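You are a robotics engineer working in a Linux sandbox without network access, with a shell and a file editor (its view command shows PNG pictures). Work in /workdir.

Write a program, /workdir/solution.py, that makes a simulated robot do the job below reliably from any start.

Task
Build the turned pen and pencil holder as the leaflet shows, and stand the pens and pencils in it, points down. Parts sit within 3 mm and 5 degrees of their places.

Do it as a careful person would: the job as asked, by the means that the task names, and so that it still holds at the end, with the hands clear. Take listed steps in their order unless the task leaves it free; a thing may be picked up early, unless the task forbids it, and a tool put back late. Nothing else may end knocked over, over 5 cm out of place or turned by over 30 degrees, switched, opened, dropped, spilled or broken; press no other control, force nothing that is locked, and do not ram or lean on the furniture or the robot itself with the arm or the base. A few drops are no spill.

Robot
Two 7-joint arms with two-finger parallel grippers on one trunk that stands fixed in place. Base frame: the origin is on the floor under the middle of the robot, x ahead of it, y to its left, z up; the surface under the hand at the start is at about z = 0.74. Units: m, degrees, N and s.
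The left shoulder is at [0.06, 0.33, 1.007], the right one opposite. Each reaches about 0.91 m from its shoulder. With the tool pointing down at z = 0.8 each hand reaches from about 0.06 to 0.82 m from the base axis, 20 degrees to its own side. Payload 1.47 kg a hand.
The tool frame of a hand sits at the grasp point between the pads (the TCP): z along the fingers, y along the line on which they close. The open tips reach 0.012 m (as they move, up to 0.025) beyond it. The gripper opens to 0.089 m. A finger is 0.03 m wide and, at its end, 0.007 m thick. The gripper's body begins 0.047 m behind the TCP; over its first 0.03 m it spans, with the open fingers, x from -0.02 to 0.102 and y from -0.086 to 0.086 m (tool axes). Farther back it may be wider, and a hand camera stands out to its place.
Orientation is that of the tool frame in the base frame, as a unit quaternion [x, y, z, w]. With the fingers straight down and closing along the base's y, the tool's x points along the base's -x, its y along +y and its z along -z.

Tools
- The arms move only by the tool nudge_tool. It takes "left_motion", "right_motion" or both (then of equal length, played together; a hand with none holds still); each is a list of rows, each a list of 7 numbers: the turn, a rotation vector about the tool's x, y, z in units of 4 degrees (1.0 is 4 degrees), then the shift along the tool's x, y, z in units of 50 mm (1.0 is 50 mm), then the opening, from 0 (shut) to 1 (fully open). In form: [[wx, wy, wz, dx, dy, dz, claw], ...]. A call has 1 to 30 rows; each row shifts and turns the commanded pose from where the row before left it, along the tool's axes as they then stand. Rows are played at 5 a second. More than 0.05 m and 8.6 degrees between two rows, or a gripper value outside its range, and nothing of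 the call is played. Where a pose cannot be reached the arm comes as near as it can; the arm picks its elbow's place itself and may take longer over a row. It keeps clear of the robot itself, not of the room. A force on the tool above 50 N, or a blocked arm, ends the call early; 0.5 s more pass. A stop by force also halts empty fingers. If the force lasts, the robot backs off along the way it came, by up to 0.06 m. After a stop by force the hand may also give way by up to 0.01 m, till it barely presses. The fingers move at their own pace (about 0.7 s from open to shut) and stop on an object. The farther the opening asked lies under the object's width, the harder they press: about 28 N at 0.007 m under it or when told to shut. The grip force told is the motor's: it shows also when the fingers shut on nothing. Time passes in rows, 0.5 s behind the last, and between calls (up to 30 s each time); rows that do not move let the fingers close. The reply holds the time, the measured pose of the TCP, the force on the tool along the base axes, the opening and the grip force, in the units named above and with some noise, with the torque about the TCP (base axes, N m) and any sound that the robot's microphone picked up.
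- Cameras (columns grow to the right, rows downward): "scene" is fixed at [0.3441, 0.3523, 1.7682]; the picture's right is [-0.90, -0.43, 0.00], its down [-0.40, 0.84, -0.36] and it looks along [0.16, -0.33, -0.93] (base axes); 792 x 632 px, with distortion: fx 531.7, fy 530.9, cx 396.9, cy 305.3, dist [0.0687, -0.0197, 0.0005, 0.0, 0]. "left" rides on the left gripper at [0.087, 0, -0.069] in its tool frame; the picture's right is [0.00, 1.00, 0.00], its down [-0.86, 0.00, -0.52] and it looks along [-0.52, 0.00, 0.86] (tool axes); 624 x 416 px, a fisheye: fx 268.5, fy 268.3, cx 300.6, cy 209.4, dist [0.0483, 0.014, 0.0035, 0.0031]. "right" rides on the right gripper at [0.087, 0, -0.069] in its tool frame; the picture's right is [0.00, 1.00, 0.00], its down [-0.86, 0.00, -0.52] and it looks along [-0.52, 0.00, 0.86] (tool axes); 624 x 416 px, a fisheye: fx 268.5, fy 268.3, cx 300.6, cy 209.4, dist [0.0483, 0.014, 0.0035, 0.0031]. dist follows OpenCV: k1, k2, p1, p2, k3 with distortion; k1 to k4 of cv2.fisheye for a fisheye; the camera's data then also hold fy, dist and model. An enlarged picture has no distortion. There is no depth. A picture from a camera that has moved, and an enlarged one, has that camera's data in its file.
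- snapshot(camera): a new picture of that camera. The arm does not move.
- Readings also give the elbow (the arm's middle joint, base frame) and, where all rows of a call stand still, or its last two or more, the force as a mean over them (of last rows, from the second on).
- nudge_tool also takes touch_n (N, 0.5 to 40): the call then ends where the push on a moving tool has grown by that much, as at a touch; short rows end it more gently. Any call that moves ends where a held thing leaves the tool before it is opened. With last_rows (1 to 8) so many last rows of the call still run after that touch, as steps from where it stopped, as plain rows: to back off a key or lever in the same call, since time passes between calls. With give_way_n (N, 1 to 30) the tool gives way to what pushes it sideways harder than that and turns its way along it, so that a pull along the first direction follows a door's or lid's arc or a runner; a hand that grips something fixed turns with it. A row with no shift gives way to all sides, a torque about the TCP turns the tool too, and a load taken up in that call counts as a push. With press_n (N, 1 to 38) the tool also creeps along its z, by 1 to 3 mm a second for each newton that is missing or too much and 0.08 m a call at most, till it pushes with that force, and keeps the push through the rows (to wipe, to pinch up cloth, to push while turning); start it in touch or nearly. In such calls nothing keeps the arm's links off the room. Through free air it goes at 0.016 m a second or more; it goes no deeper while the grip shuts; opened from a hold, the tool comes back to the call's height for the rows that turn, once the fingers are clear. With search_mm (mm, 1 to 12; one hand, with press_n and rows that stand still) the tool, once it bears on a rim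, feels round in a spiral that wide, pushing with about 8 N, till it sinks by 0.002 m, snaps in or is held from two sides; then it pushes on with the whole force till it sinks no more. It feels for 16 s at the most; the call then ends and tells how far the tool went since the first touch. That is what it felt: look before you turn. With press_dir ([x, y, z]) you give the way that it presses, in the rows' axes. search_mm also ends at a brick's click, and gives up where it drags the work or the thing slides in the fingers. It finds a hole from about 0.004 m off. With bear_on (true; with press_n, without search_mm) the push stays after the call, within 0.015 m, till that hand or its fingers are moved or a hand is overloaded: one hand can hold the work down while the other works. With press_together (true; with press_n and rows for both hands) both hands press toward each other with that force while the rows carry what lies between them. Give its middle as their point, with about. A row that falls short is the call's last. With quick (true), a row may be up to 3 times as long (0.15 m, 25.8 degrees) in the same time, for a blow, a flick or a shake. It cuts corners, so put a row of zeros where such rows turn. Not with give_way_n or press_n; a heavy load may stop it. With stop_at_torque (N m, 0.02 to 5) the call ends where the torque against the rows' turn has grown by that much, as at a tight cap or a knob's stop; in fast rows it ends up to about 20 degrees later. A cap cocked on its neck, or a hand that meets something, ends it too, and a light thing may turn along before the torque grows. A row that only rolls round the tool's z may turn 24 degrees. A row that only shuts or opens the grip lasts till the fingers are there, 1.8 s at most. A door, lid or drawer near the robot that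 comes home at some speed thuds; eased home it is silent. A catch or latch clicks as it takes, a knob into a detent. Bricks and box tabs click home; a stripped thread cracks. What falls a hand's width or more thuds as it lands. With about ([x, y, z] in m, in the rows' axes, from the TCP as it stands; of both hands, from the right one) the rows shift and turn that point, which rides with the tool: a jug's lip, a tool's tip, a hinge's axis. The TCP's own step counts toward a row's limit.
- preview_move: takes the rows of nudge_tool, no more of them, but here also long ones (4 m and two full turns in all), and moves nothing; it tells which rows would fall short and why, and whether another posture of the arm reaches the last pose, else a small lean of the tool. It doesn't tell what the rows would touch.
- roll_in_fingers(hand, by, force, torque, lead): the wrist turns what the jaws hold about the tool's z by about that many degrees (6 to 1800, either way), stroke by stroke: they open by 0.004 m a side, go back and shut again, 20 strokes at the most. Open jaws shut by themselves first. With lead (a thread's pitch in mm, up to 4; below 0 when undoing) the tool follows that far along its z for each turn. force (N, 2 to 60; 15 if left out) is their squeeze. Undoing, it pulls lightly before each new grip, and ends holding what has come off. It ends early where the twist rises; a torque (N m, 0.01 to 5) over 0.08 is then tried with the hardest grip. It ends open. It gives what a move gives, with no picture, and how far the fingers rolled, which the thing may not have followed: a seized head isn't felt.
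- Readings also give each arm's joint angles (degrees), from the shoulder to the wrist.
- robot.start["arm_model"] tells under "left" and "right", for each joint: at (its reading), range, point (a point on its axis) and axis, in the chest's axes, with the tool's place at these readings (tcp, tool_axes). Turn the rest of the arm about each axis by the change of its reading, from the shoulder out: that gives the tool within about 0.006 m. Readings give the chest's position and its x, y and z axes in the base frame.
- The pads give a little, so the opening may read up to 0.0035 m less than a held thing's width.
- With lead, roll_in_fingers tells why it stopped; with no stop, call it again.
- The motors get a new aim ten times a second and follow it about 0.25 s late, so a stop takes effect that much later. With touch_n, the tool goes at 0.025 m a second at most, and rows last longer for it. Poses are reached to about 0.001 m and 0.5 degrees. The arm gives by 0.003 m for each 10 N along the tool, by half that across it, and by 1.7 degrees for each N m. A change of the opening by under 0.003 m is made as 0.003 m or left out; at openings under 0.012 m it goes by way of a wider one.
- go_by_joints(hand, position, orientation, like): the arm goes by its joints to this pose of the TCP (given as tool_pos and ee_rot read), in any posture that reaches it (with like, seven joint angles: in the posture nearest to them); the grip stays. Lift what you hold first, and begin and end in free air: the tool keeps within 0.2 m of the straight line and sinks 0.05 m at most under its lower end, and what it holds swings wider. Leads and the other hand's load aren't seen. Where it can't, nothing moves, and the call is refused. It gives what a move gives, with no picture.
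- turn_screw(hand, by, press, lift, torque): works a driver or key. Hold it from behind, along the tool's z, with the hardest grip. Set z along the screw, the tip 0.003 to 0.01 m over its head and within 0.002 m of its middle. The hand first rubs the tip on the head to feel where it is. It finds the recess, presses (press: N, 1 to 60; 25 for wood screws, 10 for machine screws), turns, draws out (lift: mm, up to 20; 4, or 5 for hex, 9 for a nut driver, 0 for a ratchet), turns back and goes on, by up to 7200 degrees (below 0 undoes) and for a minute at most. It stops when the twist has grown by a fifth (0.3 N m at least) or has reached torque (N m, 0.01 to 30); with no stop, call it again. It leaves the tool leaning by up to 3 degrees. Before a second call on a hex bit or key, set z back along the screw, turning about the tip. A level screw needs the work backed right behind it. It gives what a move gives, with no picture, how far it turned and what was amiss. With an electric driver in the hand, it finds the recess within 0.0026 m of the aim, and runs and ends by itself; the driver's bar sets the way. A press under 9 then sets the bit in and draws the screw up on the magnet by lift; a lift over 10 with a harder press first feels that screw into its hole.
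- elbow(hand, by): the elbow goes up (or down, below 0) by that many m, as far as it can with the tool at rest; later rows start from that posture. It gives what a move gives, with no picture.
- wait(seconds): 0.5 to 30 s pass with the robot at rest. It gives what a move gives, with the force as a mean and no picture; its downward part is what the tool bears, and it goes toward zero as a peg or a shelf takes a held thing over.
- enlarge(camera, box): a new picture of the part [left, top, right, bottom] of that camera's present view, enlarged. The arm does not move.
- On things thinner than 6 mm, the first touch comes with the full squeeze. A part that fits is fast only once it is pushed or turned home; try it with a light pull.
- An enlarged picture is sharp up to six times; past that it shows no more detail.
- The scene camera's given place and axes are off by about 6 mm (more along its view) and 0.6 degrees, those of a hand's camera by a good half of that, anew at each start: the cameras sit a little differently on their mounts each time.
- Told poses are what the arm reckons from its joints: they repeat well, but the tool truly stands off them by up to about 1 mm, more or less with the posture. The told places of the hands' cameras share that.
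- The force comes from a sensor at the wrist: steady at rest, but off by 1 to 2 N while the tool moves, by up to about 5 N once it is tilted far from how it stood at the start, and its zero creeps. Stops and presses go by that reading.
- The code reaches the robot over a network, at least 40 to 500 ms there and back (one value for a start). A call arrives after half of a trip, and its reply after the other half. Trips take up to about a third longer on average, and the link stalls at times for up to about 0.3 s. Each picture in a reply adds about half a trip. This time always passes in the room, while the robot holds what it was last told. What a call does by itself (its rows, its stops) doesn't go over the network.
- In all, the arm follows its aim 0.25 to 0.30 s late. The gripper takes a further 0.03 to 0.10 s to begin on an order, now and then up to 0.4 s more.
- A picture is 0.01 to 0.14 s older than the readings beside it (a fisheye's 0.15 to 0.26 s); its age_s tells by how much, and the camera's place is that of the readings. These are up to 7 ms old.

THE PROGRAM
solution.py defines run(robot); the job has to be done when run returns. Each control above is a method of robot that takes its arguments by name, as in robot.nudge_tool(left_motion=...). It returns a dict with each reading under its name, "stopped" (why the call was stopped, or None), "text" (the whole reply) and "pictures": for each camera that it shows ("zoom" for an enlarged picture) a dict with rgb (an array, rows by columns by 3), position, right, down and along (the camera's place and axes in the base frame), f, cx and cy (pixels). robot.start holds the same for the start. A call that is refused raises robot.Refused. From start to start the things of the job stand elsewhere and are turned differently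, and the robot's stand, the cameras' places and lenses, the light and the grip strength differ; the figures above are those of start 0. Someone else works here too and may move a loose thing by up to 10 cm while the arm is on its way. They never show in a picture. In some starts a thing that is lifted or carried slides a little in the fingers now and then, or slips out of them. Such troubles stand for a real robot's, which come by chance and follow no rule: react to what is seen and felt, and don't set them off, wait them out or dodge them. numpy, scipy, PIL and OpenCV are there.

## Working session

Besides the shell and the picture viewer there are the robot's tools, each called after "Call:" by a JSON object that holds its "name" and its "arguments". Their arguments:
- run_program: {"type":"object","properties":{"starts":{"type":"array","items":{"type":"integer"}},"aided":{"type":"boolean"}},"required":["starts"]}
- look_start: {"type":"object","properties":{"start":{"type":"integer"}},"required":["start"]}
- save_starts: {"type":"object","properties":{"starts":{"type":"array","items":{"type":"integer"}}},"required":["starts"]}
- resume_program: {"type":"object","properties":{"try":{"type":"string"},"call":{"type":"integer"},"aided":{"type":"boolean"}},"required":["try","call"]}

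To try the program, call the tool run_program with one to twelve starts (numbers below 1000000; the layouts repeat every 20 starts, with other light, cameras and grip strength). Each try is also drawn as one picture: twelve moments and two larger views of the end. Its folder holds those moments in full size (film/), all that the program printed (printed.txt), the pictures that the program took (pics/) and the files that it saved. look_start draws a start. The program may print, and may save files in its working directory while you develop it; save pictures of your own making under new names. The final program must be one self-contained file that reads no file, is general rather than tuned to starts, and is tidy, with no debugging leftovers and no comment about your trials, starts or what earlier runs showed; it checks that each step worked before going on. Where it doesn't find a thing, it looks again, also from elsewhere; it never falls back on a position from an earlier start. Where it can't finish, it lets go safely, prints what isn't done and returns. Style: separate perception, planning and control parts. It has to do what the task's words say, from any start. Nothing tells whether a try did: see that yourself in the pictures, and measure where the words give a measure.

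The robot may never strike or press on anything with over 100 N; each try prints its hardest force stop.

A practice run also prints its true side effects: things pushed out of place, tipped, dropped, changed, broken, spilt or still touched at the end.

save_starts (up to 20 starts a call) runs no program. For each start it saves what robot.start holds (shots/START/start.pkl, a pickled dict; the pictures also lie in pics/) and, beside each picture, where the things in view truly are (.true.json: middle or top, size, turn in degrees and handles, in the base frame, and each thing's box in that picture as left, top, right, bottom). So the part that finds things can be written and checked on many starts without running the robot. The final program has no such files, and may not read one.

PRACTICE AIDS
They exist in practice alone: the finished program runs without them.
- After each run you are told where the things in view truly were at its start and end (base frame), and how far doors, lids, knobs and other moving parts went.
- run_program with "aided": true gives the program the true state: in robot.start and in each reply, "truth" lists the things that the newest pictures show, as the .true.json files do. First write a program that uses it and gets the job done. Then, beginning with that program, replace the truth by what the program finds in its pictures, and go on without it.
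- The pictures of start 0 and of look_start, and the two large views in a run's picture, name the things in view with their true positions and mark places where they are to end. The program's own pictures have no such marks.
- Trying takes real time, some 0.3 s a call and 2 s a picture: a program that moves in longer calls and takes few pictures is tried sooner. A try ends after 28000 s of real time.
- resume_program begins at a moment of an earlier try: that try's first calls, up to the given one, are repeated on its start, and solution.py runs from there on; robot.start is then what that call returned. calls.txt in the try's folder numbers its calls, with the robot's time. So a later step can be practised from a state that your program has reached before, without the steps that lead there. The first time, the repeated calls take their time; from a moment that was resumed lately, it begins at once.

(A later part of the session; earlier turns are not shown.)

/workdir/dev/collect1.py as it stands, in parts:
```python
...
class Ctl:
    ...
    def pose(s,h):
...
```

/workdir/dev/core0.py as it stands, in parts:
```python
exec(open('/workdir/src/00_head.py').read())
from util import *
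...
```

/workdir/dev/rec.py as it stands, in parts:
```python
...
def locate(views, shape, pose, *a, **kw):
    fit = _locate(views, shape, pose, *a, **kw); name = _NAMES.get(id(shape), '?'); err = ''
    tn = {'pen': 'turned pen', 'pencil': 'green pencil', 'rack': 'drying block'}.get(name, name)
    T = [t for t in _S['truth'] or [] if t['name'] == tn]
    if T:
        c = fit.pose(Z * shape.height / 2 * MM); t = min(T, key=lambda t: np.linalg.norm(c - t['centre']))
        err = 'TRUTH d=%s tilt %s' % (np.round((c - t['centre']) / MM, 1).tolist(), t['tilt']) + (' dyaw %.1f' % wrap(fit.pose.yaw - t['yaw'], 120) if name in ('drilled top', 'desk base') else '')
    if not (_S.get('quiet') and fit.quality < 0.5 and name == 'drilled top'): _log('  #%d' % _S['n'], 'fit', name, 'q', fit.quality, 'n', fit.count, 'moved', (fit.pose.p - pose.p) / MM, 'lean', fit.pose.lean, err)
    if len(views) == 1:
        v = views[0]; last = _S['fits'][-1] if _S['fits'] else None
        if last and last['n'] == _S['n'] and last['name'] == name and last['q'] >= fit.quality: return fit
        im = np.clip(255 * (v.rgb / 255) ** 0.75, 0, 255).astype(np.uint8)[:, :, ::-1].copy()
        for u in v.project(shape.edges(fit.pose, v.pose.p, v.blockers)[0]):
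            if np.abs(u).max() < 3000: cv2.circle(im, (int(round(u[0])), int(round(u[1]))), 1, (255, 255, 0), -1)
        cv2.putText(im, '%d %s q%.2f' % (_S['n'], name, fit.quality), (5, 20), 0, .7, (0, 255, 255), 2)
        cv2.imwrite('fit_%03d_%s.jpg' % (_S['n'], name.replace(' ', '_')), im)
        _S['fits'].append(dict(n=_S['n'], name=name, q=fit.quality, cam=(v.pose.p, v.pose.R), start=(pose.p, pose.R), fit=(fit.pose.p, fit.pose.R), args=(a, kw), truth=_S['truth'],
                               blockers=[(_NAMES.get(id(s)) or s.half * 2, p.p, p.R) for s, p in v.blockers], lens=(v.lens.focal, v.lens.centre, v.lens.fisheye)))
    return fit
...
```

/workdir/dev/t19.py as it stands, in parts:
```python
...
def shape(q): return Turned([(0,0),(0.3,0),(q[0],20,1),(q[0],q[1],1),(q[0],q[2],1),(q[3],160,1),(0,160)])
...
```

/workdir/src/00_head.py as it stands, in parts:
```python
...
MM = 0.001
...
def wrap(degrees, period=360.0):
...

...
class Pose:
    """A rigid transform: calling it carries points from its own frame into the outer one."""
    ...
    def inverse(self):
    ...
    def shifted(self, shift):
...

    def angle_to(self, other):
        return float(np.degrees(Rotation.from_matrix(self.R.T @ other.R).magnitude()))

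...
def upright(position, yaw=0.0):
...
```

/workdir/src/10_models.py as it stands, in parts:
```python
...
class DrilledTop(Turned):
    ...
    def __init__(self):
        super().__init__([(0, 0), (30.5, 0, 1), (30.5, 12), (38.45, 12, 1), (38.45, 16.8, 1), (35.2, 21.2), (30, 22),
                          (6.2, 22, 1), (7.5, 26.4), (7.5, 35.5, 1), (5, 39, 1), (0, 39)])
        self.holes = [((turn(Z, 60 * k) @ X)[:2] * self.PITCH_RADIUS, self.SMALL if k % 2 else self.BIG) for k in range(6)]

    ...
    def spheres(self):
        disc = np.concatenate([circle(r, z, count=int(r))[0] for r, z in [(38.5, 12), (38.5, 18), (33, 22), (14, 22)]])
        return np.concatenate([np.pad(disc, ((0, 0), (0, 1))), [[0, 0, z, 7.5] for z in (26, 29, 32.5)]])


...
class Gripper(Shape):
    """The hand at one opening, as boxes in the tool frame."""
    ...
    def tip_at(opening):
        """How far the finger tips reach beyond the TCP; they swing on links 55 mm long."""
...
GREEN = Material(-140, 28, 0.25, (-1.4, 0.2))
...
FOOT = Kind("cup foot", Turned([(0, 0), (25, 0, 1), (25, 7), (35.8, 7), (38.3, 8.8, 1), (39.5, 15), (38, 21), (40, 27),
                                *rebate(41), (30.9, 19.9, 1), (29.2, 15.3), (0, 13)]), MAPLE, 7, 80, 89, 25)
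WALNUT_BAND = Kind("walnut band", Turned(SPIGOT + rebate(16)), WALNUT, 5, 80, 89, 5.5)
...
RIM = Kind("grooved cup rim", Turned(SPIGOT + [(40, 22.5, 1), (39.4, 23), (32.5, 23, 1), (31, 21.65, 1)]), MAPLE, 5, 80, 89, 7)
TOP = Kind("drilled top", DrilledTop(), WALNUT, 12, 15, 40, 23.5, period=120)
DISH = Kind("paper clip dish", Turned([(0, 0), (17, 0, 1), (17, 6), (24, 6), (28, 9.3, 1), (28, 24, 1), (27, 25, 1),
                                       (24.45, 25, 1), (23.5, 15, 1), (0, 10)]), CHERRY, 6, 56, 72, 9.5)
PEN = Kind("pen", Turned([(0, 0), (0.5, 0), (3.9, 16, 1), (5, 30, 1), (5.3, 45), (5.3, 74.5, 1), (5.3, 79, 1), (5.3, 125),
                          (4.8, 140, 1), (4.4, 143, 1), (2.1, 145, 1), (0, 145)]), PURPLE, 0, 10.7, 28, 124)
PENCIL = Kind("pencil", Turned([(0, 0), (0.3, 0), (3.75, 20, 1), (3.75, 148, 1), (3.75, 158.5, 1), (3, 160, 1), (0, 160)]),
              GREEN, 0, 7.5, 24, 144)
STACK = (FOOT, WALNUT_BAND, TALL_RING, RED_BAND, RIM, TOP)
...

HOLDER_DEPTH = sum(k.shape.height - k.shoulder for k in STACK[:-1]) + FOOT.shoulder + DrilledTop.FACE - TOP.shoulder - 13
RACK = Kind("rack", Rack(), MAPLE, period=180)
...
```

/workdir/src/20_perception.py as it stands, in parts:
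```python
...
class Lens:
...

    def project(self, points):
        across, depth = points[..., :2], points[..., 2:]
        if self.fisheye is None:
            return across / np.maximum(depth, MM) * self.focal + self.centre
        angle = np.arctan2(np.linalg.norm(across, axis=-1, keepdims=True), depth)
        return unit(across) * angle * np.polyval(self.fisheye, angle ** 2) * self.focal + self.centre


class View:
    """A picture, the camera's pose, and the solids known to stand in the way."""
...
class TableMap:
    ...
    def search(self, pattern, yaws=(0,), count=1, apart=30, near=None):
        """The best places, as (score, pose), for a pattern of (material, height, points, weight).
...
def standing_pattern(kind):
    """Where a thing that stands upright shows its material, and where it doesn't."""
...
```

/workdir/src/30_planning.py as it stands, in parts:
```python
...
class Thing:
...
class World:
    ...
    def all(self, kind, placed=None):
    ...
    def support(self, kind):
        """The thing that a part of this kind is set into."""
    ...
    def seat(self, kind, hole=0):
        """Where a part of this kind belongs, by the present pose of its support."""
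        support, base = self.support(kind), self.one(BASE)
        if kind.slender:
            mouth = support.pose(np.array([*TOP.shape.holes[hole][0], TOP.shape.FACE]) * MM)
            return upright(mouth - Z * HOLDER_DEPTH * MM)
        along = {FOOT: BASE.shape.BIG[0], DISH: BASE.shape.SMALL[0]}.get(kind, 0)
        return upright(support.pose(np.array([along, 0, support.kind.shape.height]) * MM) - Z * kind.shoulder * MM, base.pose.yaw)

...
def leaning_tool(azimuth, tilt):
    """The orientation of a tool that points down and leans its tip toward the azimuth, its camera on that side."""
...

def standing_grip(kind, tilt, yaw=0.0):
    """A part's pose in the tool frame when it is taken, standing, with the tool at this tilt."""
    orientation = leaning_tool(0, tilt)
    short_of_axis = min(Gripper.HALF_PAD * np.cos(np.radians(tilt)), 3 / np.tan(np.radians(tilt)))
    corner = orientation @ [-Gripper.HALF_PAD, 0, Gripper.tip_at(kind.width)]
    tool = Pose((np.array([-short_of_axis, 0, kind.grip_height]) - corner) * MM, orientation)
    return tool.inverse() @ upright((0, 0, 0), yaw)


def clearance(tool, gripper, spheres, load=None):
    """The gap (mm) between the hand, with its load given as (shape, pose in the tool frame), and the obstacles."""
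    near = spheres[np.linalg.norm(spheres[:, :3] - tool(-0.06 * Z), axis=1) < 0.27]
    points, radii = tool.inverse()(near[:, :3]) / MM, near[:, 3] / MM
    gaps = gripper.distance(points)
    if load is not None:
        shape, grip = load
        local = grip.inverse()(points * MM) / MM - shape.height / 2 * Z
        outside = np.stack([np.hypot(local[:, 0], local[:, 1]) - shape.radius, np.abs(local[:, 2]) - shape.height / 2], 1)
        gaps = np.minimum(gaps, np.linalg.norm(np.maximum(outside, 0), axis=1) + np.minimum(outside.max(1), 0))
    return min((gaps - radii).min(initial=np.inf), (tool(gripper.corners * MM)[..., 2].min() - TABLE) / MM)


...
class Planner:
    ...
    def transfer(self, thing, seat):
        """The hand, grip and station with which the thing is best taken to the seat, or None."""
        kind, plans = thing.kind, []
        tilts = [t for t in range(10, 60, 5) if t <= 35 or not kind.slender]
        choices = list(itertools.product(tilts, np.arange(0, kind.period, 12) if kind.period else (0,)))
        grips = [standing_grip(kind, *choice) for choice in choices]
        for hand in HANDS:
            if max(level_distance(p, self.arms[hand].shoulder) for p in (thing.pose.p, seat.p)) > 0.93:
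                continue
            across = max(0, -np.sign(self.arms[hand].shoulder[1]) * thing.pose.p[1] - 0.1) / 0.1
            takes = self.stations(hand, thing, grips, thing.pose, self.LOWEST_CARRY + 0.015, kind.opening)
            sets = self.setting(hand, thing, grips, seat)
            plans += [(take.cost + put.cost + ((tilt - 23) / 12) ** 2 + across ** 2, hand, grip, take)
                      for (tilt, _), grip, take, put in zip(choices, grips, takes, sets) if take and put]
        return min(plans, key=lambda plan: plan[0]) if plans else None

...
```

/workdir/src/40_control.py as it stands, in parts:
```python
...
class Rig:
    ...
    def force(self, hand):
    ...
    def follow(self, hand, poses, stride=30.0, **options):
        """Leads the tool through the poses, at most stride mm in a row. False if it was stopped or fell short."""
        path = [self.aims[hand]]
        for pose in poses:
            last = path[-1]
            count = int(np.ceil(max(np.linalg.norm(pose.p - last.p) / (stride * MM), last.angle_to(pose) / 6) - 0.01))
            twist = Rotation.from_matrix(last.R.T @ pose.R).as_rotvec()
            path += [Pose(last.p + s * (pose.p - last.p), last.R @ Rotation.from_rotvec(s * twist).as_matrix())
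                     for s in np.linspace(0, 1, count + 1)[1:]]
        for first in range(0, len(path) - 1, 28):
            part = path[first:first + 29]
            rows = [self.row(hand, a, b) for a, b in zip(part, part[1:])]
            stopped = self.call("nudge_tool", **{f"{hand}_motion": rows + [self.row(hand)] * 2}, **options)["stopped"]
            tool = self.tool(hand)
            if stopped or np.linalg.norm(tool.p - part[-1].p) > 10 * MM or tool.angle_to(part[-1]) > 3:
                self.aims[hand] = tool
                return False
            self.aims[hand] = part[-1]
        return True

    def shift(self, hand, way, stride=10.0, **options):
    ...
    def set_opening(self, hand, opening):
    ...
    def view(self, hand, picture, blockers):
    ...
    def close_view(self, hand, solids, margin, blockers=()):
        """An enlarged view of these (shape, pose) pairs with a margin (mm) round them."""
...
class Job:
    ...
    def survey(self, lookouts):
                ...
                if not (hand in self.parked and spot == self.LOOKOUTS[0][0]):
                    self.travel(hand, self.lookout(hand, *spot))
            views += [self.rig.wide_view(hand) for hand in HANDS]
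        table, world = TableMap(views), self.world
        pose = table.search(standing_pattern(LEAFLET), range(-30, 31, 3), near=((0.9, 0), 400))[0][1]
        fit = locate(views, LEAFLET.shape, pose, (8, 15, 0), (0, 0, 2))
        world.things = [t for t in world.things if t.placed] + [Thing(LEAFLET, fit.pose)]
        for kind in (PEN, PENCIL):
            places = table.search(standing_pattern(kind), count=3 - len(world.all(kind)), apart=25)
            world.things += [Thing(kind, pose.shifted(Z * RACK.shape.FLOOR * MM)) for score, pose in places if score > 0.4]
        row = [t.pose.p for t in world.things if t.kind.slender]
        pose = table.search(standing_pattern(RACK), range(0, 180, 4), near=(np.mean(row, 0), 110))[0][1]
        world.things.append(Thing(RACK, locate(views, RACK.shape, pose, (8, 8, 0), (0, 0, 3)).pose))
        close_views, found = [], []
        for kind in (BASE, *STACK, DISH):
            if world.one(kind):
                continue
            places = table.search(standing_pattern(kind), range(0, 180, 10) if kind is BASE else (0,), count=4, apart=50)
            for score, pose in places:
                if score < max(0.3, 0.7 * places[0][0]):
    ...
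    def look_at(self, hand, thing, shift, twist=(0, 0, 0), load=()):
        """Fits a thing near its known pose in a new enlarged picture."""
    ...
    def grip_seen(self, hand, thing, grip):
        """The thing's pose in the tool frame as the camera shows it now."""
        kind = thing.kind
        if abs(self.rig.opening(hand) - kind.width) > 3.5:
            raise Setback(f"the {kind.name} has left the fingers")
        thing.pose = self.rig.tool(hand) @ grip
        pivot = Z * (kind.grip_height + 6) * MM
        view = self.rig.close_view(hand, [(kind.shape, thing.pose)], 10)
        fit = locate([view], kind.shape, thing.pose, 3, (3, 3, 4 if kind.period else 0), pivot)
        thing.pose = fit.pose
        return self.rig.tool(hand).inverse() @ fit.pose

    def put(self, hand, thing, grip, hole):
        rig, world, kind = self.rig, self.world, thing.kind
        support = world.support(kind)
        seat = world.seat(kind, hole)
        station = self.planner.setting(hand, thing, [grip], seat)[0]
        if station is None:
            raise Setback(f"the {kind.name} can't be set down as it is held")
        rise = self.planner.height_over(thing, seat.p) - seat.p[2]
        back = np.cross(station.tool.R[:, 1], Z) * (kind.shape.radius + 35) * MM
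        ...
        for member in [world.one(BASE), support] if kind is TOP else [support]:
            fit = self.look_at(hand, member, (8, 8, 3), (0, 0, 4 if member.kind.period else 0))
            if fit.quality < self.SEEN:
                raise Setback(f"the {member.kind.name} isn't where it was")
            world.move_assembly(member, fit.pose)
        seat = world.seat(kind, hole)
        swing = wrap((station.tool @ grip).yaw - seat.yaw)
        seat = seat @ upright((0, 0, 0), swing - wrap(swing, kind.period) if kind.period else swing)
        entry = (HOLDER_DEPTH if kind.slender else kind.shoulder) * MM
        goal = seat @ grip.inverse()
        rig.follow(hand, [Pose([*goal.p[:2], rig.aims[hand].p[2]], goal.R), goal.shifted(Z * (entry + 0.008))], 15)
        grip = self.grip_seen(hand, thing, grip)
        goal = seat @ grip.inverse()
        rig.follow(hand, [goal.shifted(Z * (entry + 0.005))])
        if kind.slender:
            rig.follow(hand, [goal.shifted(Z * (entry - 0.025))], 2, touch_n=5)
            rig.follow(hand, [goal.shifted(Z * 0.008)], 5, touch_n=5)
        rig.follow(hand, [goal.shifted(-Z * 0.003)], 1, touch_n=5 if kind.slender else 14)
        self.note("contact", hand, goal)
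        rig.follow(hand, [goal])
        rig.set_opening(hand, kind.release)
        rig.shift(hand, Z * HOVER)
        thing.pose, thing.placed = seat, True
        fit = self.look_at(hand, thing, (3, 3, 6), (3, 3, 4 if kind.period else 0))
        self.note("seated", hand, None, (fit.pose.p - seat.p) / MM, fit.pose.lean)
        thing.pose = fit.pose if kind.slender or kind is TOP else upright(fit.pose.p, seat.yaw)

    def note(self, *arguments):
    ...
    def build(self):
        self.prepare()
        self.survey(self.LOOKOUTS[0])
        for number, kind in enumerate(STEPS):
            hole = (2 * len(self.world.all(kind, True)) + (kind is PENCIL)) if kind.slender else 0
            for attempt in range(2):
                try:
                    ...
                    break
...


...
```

View /workdir/dev/a.png

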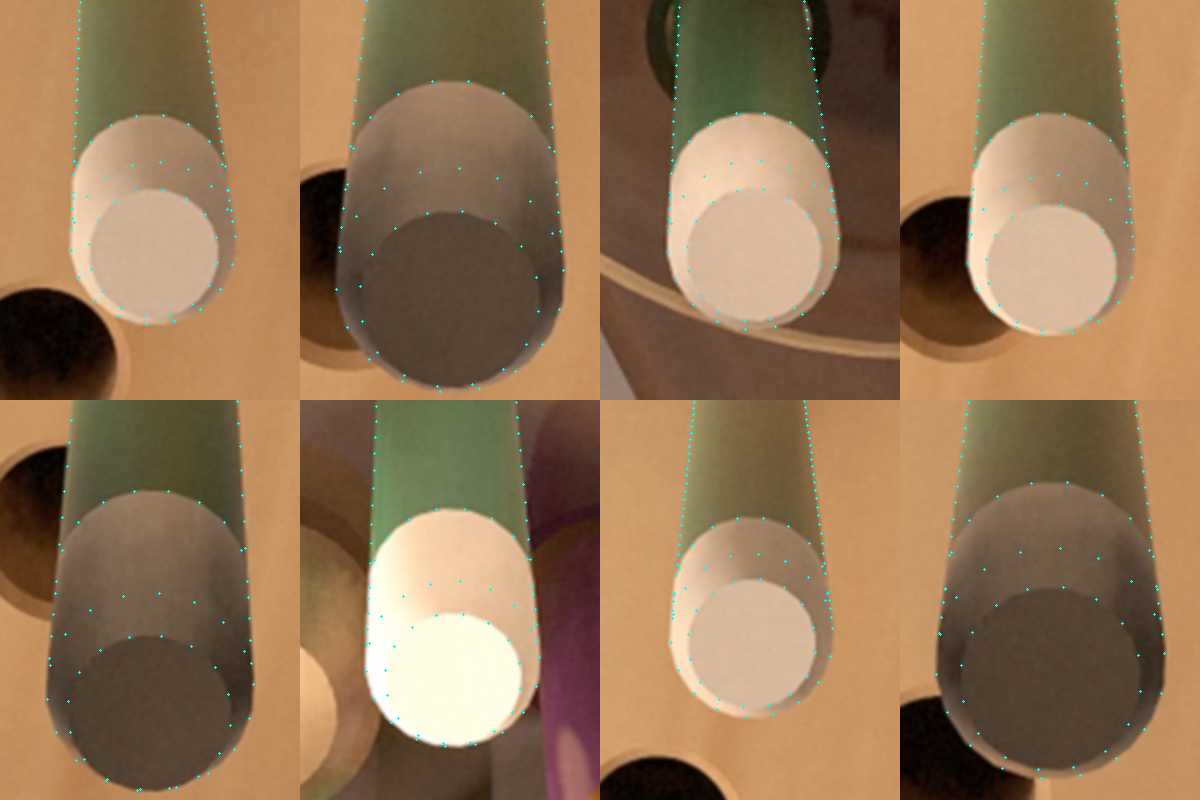

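```bash
cd /workdir; cat dev/t18.py; python3 - <<'E'
p='/workdir/src/10_models.py'; s=open(p).read()
s=s.replace("(0, 0), (30.5, 0, 1), (30.5, 12), (38.45, 12, 1),","(0, 0), (30.5, 0, 1), (30.5, 14), (38.45, 14, 1),").replace("WALNUT, 12, 15, 40, 23.5","WALNUT, 14, 15, 40, 23.5")
s=s.replace("[(38.5, 12), (38.5, 18),","[(38.5, 14), (38.5, 18),")
s=s.replace("(29.2, 15.3), (0, 13)])","(29.2, 17), (0, 17)])").replace("TOP.shoulder - 13","TOP.shoulder - 17")
s=s.replace("(3.75, 20, 1), (3.75, 148, 1), (3.75, 158.5, 1), (3, 160, 1), (0, 160)]),\n              GREEN, 0, 7.5, 24, 144)","(3.88, 20, 1), (3.88, 148, 1), (3.88, 158.2, 1), (3.03, 160, 1), (0, 160)]),\n              GREEN, 0, 7.5, 24, 139)")
s=s.replace("PURPLE, 0, 10.7, 28, 124)","PURPLE, 0, 10.7, 28, 122)")
s=s.replace("(0, 0), (17, 0, 1), (17, 6), (24, 6),","(0, 0), (17, 0, 1), (17, 7), (24, 7),").replace("CHERRY, 6, 56, 72, 9.5)","CHERRY, 7, 56, 72, 10.5)")
open(p,'w').write(s)

p='/workdir/src/30_planning.py'; s=open(p).read()
a=s.index("def standing_grip"); b=s.index("def clearance")
s=s[:a]+'''def standing_grip(kind, tilt, yaw=0.0):
    """A part's pose in the tool frame when it is taken, standing, with the tool at this tilt."""
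    orientation, side, slope = leaning_tool(0, tilt), np.copysign(1, tilt), np.radians(abs(tilt))
    short_of_axis = min(Gripper.HALF_PAD * np.cos(slope), 3 / max(np.tan(slope), 0.01))
    corner = orientation @ [-side * Gripper.HALF_PAD, 0, Gripper.tip_at(kind.width)]
    tool = Pose((np.array([-side * short_of_axis, 0, kind.grip_height]) - corner) * MM, orientation)
    return tool.inverse() @ upright((0, 0, 0), yaw)


'''+s[b:]
s=s.replace("tilts = [t for t in range(10, 60, 5) if t <= 35 or not kind.slender]","tilts = range(10, 36, 5) if kind.slender else range(-20 if kind is DISH else 5, 60, 5)")
s=s.replace("((tilt - 23) / 12) ** 2","((tilt - 20) / 15) ** 2")
s=s.replace("""            return upright(mouth - Z * HOLDER_DEPTH * MM)""","""            return upright(mouth - Z * (HOLDER_DEPTH - (11 if kind is PENCIL else 2)) * MM)""")
open(p,'w').write(s)

p='/workdir/src/40_control.py'; s=open(p).read()
s=s.replace('''            self.aims[hand] = part[-1]
        return True''','''            self.aims[hand] = part[-1] if options else part[-1].toward(tool, 0.4)
        return True''')
s=s.replace('''            twist = Rotation.from_matrix(last.R.T @ pose.R).as_rotvec()
            path += [Pose(last.p + s * (pose.p - last.p), last.R @ Rotation.from_rotvec(s * twist).as_matrix())
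                     for s in np.linspace(0, 1, count + 1)[1:]]
''','''            path += [last.toward(pose, share) for share in np.linspace(0, 1, count + 1)[1:]]
''')
a=s.index("        thing.pose = self.rig.tool(hand) @ grip\n"); b=s.index("    def put(")
s=s[:a]+'''        view = self.rig.close_view(hand, [(kind.shape, self.rig.tool(hand) @ grip)], 12)
        view.change_frame(self.rig.tool(hand))
        twist = (0.4, 4, 0.4) if not kind.period else (3, 4, 4)
        fit = locate([view], kind.shape, grip, (4, 1, 4), twist, grip.inverse()(Z * 0.01))
        thing.pose = self.rig.tool(hand) @ fit.pose
        return fit.pose

    def press_home(self, hand, goal):
        """Lowers a part onto its seat; where it catches on the chamfer, the hand pushes on and yields sideways."""
        rig = self.rig
        idle = rig.force(hand)
        rig.follow(hand, [goal.shifted(-Z * 0.003)], 1, touch_n=16)
        for _ in range(6):
            push = rig.force(hand) - idle
            self.note("contact", hand, goal)
            if push[2] > 13 or (push[2] > 2 and rig.tool(hand).p[2] < goal.p[2] + 0.5 * MM):
                break
            rig.shift(hand, (0.3 * push * [1, 1, 0] - 2.5 * Z) * MM, 1, touch_n=16)
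        rig.follow(hand, [rig.tool(hand)])

'''+s[b:]
a=s.index("        entry = (HOLDER_DEPTH"); b=s.index("        rig.set_opening(hand, kind.release)")
s=s[:a]+'''        entry = support.pose.p[2] + (TOP.shape.FACE if kind.slender else support.kind.shape.height) * MM - seat.p[2]
        goal = seat @ grip.inverse()
        rig.follow(hand, [Pose([*goal.p[:2], rig.aims[hand].p[2]], goal.R), goal.shifted(Z * (entry + 0.008))], 15)
        grip = self.grip_seen(hand, thing, grip)
        goal = seat @ grip.inverse()
        rig.follow(hand, [goal.shifted(Z * (entry + 0.004))])
        if kind.slender:
            rig.follow(hand, [goal.shifted(Z * (entry - 0.025))], 2, touch_n=4)
            rig.follow(hand, [goal], 5, touch_n=4)
            self.note("contact", hand, goal)
        else:
            self.press_home(hand, goal)
'''+s[b:]
s=s.replace("fit = self.look_at(hand, thing, (3, 3, 6), (3, 3, 4 if kind.period else 0))","fit = self.look_at(hand, thing, (3, 3, 12 if kind.slender else 4), (3, 3, 4 if kind.period else 0))")
s=s.replace("row = [t.pose.p for t in world.things if t.kind.slender]","row = [t.pose.p for t in world.things if t.kind.slender and not t.placed]")
s=s.replace("near=(np.mean(row, 0), 110)","near=(np.mean(row, 0), 120)")
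s=s.replace("for attempt in range(2):","for attempt in range(3):")
s=s.replace("""            places = table.search(standing_pattern(kind), count=3 - len(world.all(kind)), apart=25)
            world.things += [Thing(kind, pose.shifted(Z * RACK.shape.FLOOR * MM)) for score, pose in places if score > 0.4]""","""            places = table.search(standing_pattern(kind), count=3 - len(world.all(kind)), apart=25)
            self.note("standing", None, None, kind.name, [(round(score, 2), np.round(pose.p[:2], 3).tolist()) for score, pose in places])
            world.things += [Thing(kind, pose.shifted(Z * RACK.shape.FLOOR * MM)) for score, pose in places if score > 0.4]""")
open(p,'w').write(s)

p='/workdir/src/00_head.py'; s=open(p).read()
s=s.replace('''    def angle_to(''','''    def toward(self, other, share):
        twist = Rotation.from_matrix(self.R.T @ other.R).as_rotvec()
        return Pose(self.p + share * (other.p - self.p), self.R @ Rotation.from_rotvec(share * twist).as_matrix())

    def angle_to(''')
open(p,'w').write(s)
p='/workdir/src/20_perception.py'; s=open(p).read()
s=s.replace('''    def project(self, points):
        return self.lens.project(self.pose''','''    def change_frame(self, frame):
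        """From now on the view takes and gives places in this frame."""
        self.pose = frame.inverse() @ self.pose
        self.blockers = [(shape, frame.inverse() @ pose) for shape, pose in self.blockers]

    def project(self, points):
        return self.lens.project(self.pose''')
open(p,'w').write(s)
p='/workdir/dev/rec.py'; s=open(p).read()
s=s.replace("        c = fit.pose(Z * shape.height / 2 * MM); t =","        c = fit.pose(Z * shape.height / 2 * MM); c = _S['frame'](c) if c[2] < 0.5 else c; t =")
s=s.replace("(' dyaw %.1f' % wrap(fit.pose.yaw - t['yaw'], 120)","(' dyaw %.1f' % wrap((_S['frame'] @ fit.pose if fit.pose.p[2] < 0.5 else fit.pose).yaw - t['yaw'], 120)")
s=s.replace("'lean', fit.pose.lean, err","'lean', (_S['frame'] @ fit.pose if fit.pose.p[2] < 0.5 else fit.pose).lean, 'turned', fit.pose.angle_to(pose), err")
s+='''
_cf = View.change_frame
def _rcf(self, frame): _S['frame'] = frame; _cf(self, frame)
View.change_frame = _rcf
'''
open(p,'w').write(s)
E
python3 dev/build.py rec.py; time python3 dev/t18.py $(seq 0 19) > /tmp/plan.txt; cat /tmp/plan.txt | cut -c1-330
```

```text
from util import *
from sol import *
import time
K={'desk base':BASE,'turned pen':PEN,'green pencil':PENCIL,**{k.name:k for k in STEPS}}
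def world_of(k):
    T={}
    for f in glob.glob(f'shots/{k}/pics/*true.json'):
        for t in json.load(open(f))['things']: T[t['name'],tuple(t['centre'])]=t
    w=World()
    for t in T.values():
        if t['name'] in K: w.things.append(Thing(K[t['name']],upright([*t['centre'][:2],t['foot_top_z'][0]],t['yaw']),t['name']=='desk base'))
    row=np.array(sorted([t.pose.p.tolist() for t in w.things if t.kind.slender])); w.things.append(Thing(RACK,upright([*row.mean(0)[:2],TABLE],heading(row[-1]-row[0]))))
    LF={0:(.801,.004),1:(.802,.065),2:(.857,.016),3:(.845,.031),4:(.801,-.031),5:(.855,-.045),6:(.797,.121),8:(.796,-.083),10:(.796,-.056),13:(.849,.145),18:(.797,.021),19:(.824,.119)}
    if k in LF: w.things.append(Thing(LEAFLET,upright([*LF[k],TABLE])))
    return w
if __name__=='__main__':
  for k in map(int,sys.argv[1:]):
    s=pickle.load(open(f'shots/{k}/start.pkl','rb')); w=world_of(k); P=Planner(s,w); out=[]; t0=time.time()
    for kind in STEPS:
        hole=(2*len(w.all(kind,True))+(kind is PENCIL)) if kind.slender else 0
        th=min(w.all(kind,False),key=lambda t:t.pose.p[0]); seat=w.seat(kind,hole); r=P.transfer(th,seat)
        out.append('%s:'%kind.name[:3]+('None' if r is None else '%s%.0f/%.1f'%(r[1][0],180-r[3].tool.lean,r[0]))); th.pose,th.placed=seat,True
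    print(k,*out,'%.0fs'%(time.time()-t0))
0 cup:l15/0.1 wal:l20/0.0 tal:l20/0.0 red:l5/3.2 gro:r10/0.5 dri:r20/1.2 pap:r20/0.6 pen:r20/0.0 pen:r20/0.0 pen:r20/0.2 pen:r25/0.2 pen:r25/0.3 pen:r20/0.3 11s
1 cup:l10/0.8 wal:l20/0.0 tal:l15/0.1 red:l5/1.4 gro:r20/0.0 dri:l20/0.6 pap:r15/0.9 pen:r20/0.0 pen:r20/0.0 pen:r15/0.3 pen:r25/0.2 pen:r25/0.3 pen:r20/0.4 11s
2 cup:l20/0.0 wal:l20/0.0 tal:l15/0.1 red:r20/0.7 gro:l20/0.0 dri:r20/0.0 pap:r15/0.8 pen:r20/0.0 pen:r20/0.1 pen:r20/0.0 pen:r20/0.6 pen:r20/0.6 pen:r25/0.1 11s
3 cup:r15/0.1 wal:l20/0.0 tal:r20/0.0 red:l5/2.8 gro:l15/0.1 dri:r5/2.9 pap:r15/1.3 pen:r20/0.0 pen:r20/0.0 pen:r20/0.2 pen:r25/0.3 pen:r25/0.2 pen:r20/0.3 9s
4 cup:r15/0.4 wal:l20/0.1 tal:r20/0.1 red:l15/0.4 gro:l20/0.1 dri:l15/0.5 pap:r5/4.8 pen:r20/0.1 pen:r20/0.2 pen:r15/0.2 pen:r20/0.6 pen:r20/0.6 pen:r25/0.1 10s
5 cup:r15/0.1 wal:l15/0.1 tal:l20/0.0 red:r20/0.0 gro:r20/0.0 dri:r20/0.2 pap:r25/1.9 pen:r10/0.8 pen:r20/0.3 pen:r20/0.2 pen:r15/1.0 pen:r20/0.8 pen:r25/0.2 9s
6 cup:l10/0.5 wal:l20/0.0 tal:r20/0.2 red:l10/0.4 gro:l20/0.0 dri:l20/0.8 pap:l5/5.6 pen:l15/0.9 pen:r20/0.6 pen:r20/0.1 pen:l25/0.8 pen:l20/1.0 pen:r25/0.3 10s
7 cup:r20/1.4 wal:l15/0.2 tal:l15/0.3 red:l5/2.4 gro:l20/0.0 dri:l20/0.0 pap:r15/1.1 pen:r20/0.2 pen:r20/0.0 pen:r20/0.3 pen:r25/0.2 pen:r25/0.4 pen:r20/0.4 10s
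8 cup:l15/0.1 wal:l15/0.1 tal:r15/0.1 red:r15/0.5 gro:r15/0.2 dri:r5/2.2 pap:r20/1.1 pen:r20/0.1 pen:r20/0.0 pen:r20/0.1 pen:r25/0.4 pen:r20/0.1 pen:r20/0.4 8s
9 cup:l15/0.1 wal:l15/0.1 tal:l20/0.0 red:l20/0.0 gro:l10/0.9 dri:r20/0.1 pap:r15/1.7 pen:r20/0.0 pen:r20/0.0 pen:r20/0.0 pen:r25/0.3 pen:r25/0.3 pen:r25/0.2 10s
10 cup:l15/0.4 wal:l20/0.0 tal:l20/0.0 red:l10/0.5 gro:r20/0.0 dri:r20/0.4 pap:r15/2.7 pen:r15/0.3 pen:r20/0.0 pen:r15/0.2 pen:r20/0.2 pen:r25/0.2 pen:r20/0.3 11s
11 cup:l10/0.5 wal:l15/0.3 tal:l20/0.0 red:r20/4.3 gro:l20/0.0 dri:l15/0.6 pap:r20/0.5 pen:r20/0.0 pen:r20/0.1 pen:r20/0.0 pen:r25/0.4 pen:r25/0.4 pen:r20/0.1 8s
12 cup:r15/1.6 wal:l15/0.1 tal:r20/0.3 red:l5/1.5 gro:l20/0.1 dri:r20/0.2 pap:l5/4.3 pen:r20/0.7 pen:r15/0.5 pen:r20/0.1 pen:r20/1.0 pen:r25/1.0 pen:r25/0.3 11s
13 cup:l15/0.3 wal:l15/0.1 tal:l20/0.0 red:l15/0.1 gro:l20/0.0 dri:r20/0.3 pap:r20/1.8 pen:l20/0.1 pen:r20/0.0 pen:r20/0.2 pen:l20/0.5 pen:r25/0.1 pen:l25/0.2 11s
14 cup:l15/0.1 wal:l20/0.0 tal:r20/0.6 red:r20/5.5 gro:l20/0.0 dri:l20/0.1 pap:None pen:r20/0.0 pen:r30/0.6 pen:r25/0.3 pen:r30/0.5 pen:l25/0.4 pen:r25/0.4 9s
15 cup:r20/0.3 wal:l15/0.1 tal:l20/0.0 red:r20/3.0 gro:l15/0.3 dri:r20/0.3 pap:r20/0.8 pen:r15/0.2 pen:r20/0.0 pen:r20/0.2 pen:r20/0.3 pen:r25/0.2 pen:r20/0.3 10s
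16 cup:l10/0.8 wal:l15/0.1 tal:l20/0.0 red:l5/3.2 gro:l20/0.0 dri:l25/0.4 pap:r30/4.6 pen:l15/0.9 pen:r15/0.6 pen:r20/0.2 pen:l25/0.8 pen:r25/0.9 pen:r25/0.4 10s
17 cup:r10/0.8 wal:l10/0.5 tal:l20/0.0 red:l5/3.5 gro:l20/0.0 dri:l20/0.2 pap:l15/2.8 pen:r15/0.5 pen:r15/0.4 pen:r15/0.2 pen:r15/0.9 pen:r20/0.5 pen:r20/0.3 11s
18 cup:r15/0.4 wal:l15/0.1 tal:l15/0.1 red:l5/1.7 gro:l20/0.0 dri:r20/0.3 pap:r25/5.3 pen:r15/0.3 pen:r20/0.0 pen:r15/0.2 pen:r20/0.4 pen:r20/0.2 pen:r20/0.5 9s
19 cup:r20/0.0 wal:l10/0.7 tal:l5/3.2 red:l10/0.6 gro:l15/0.5 dri:r20/0.2 pap:l5/5.8 pen:l15/0.2 pen:r20/0.1 pen:r15/0.2 pen:l20/0.5 pen:r25/0.2 pen:l20/0.4 9s
real	3m20.867s
user	3m20.092s
sys	0m0.451s
```

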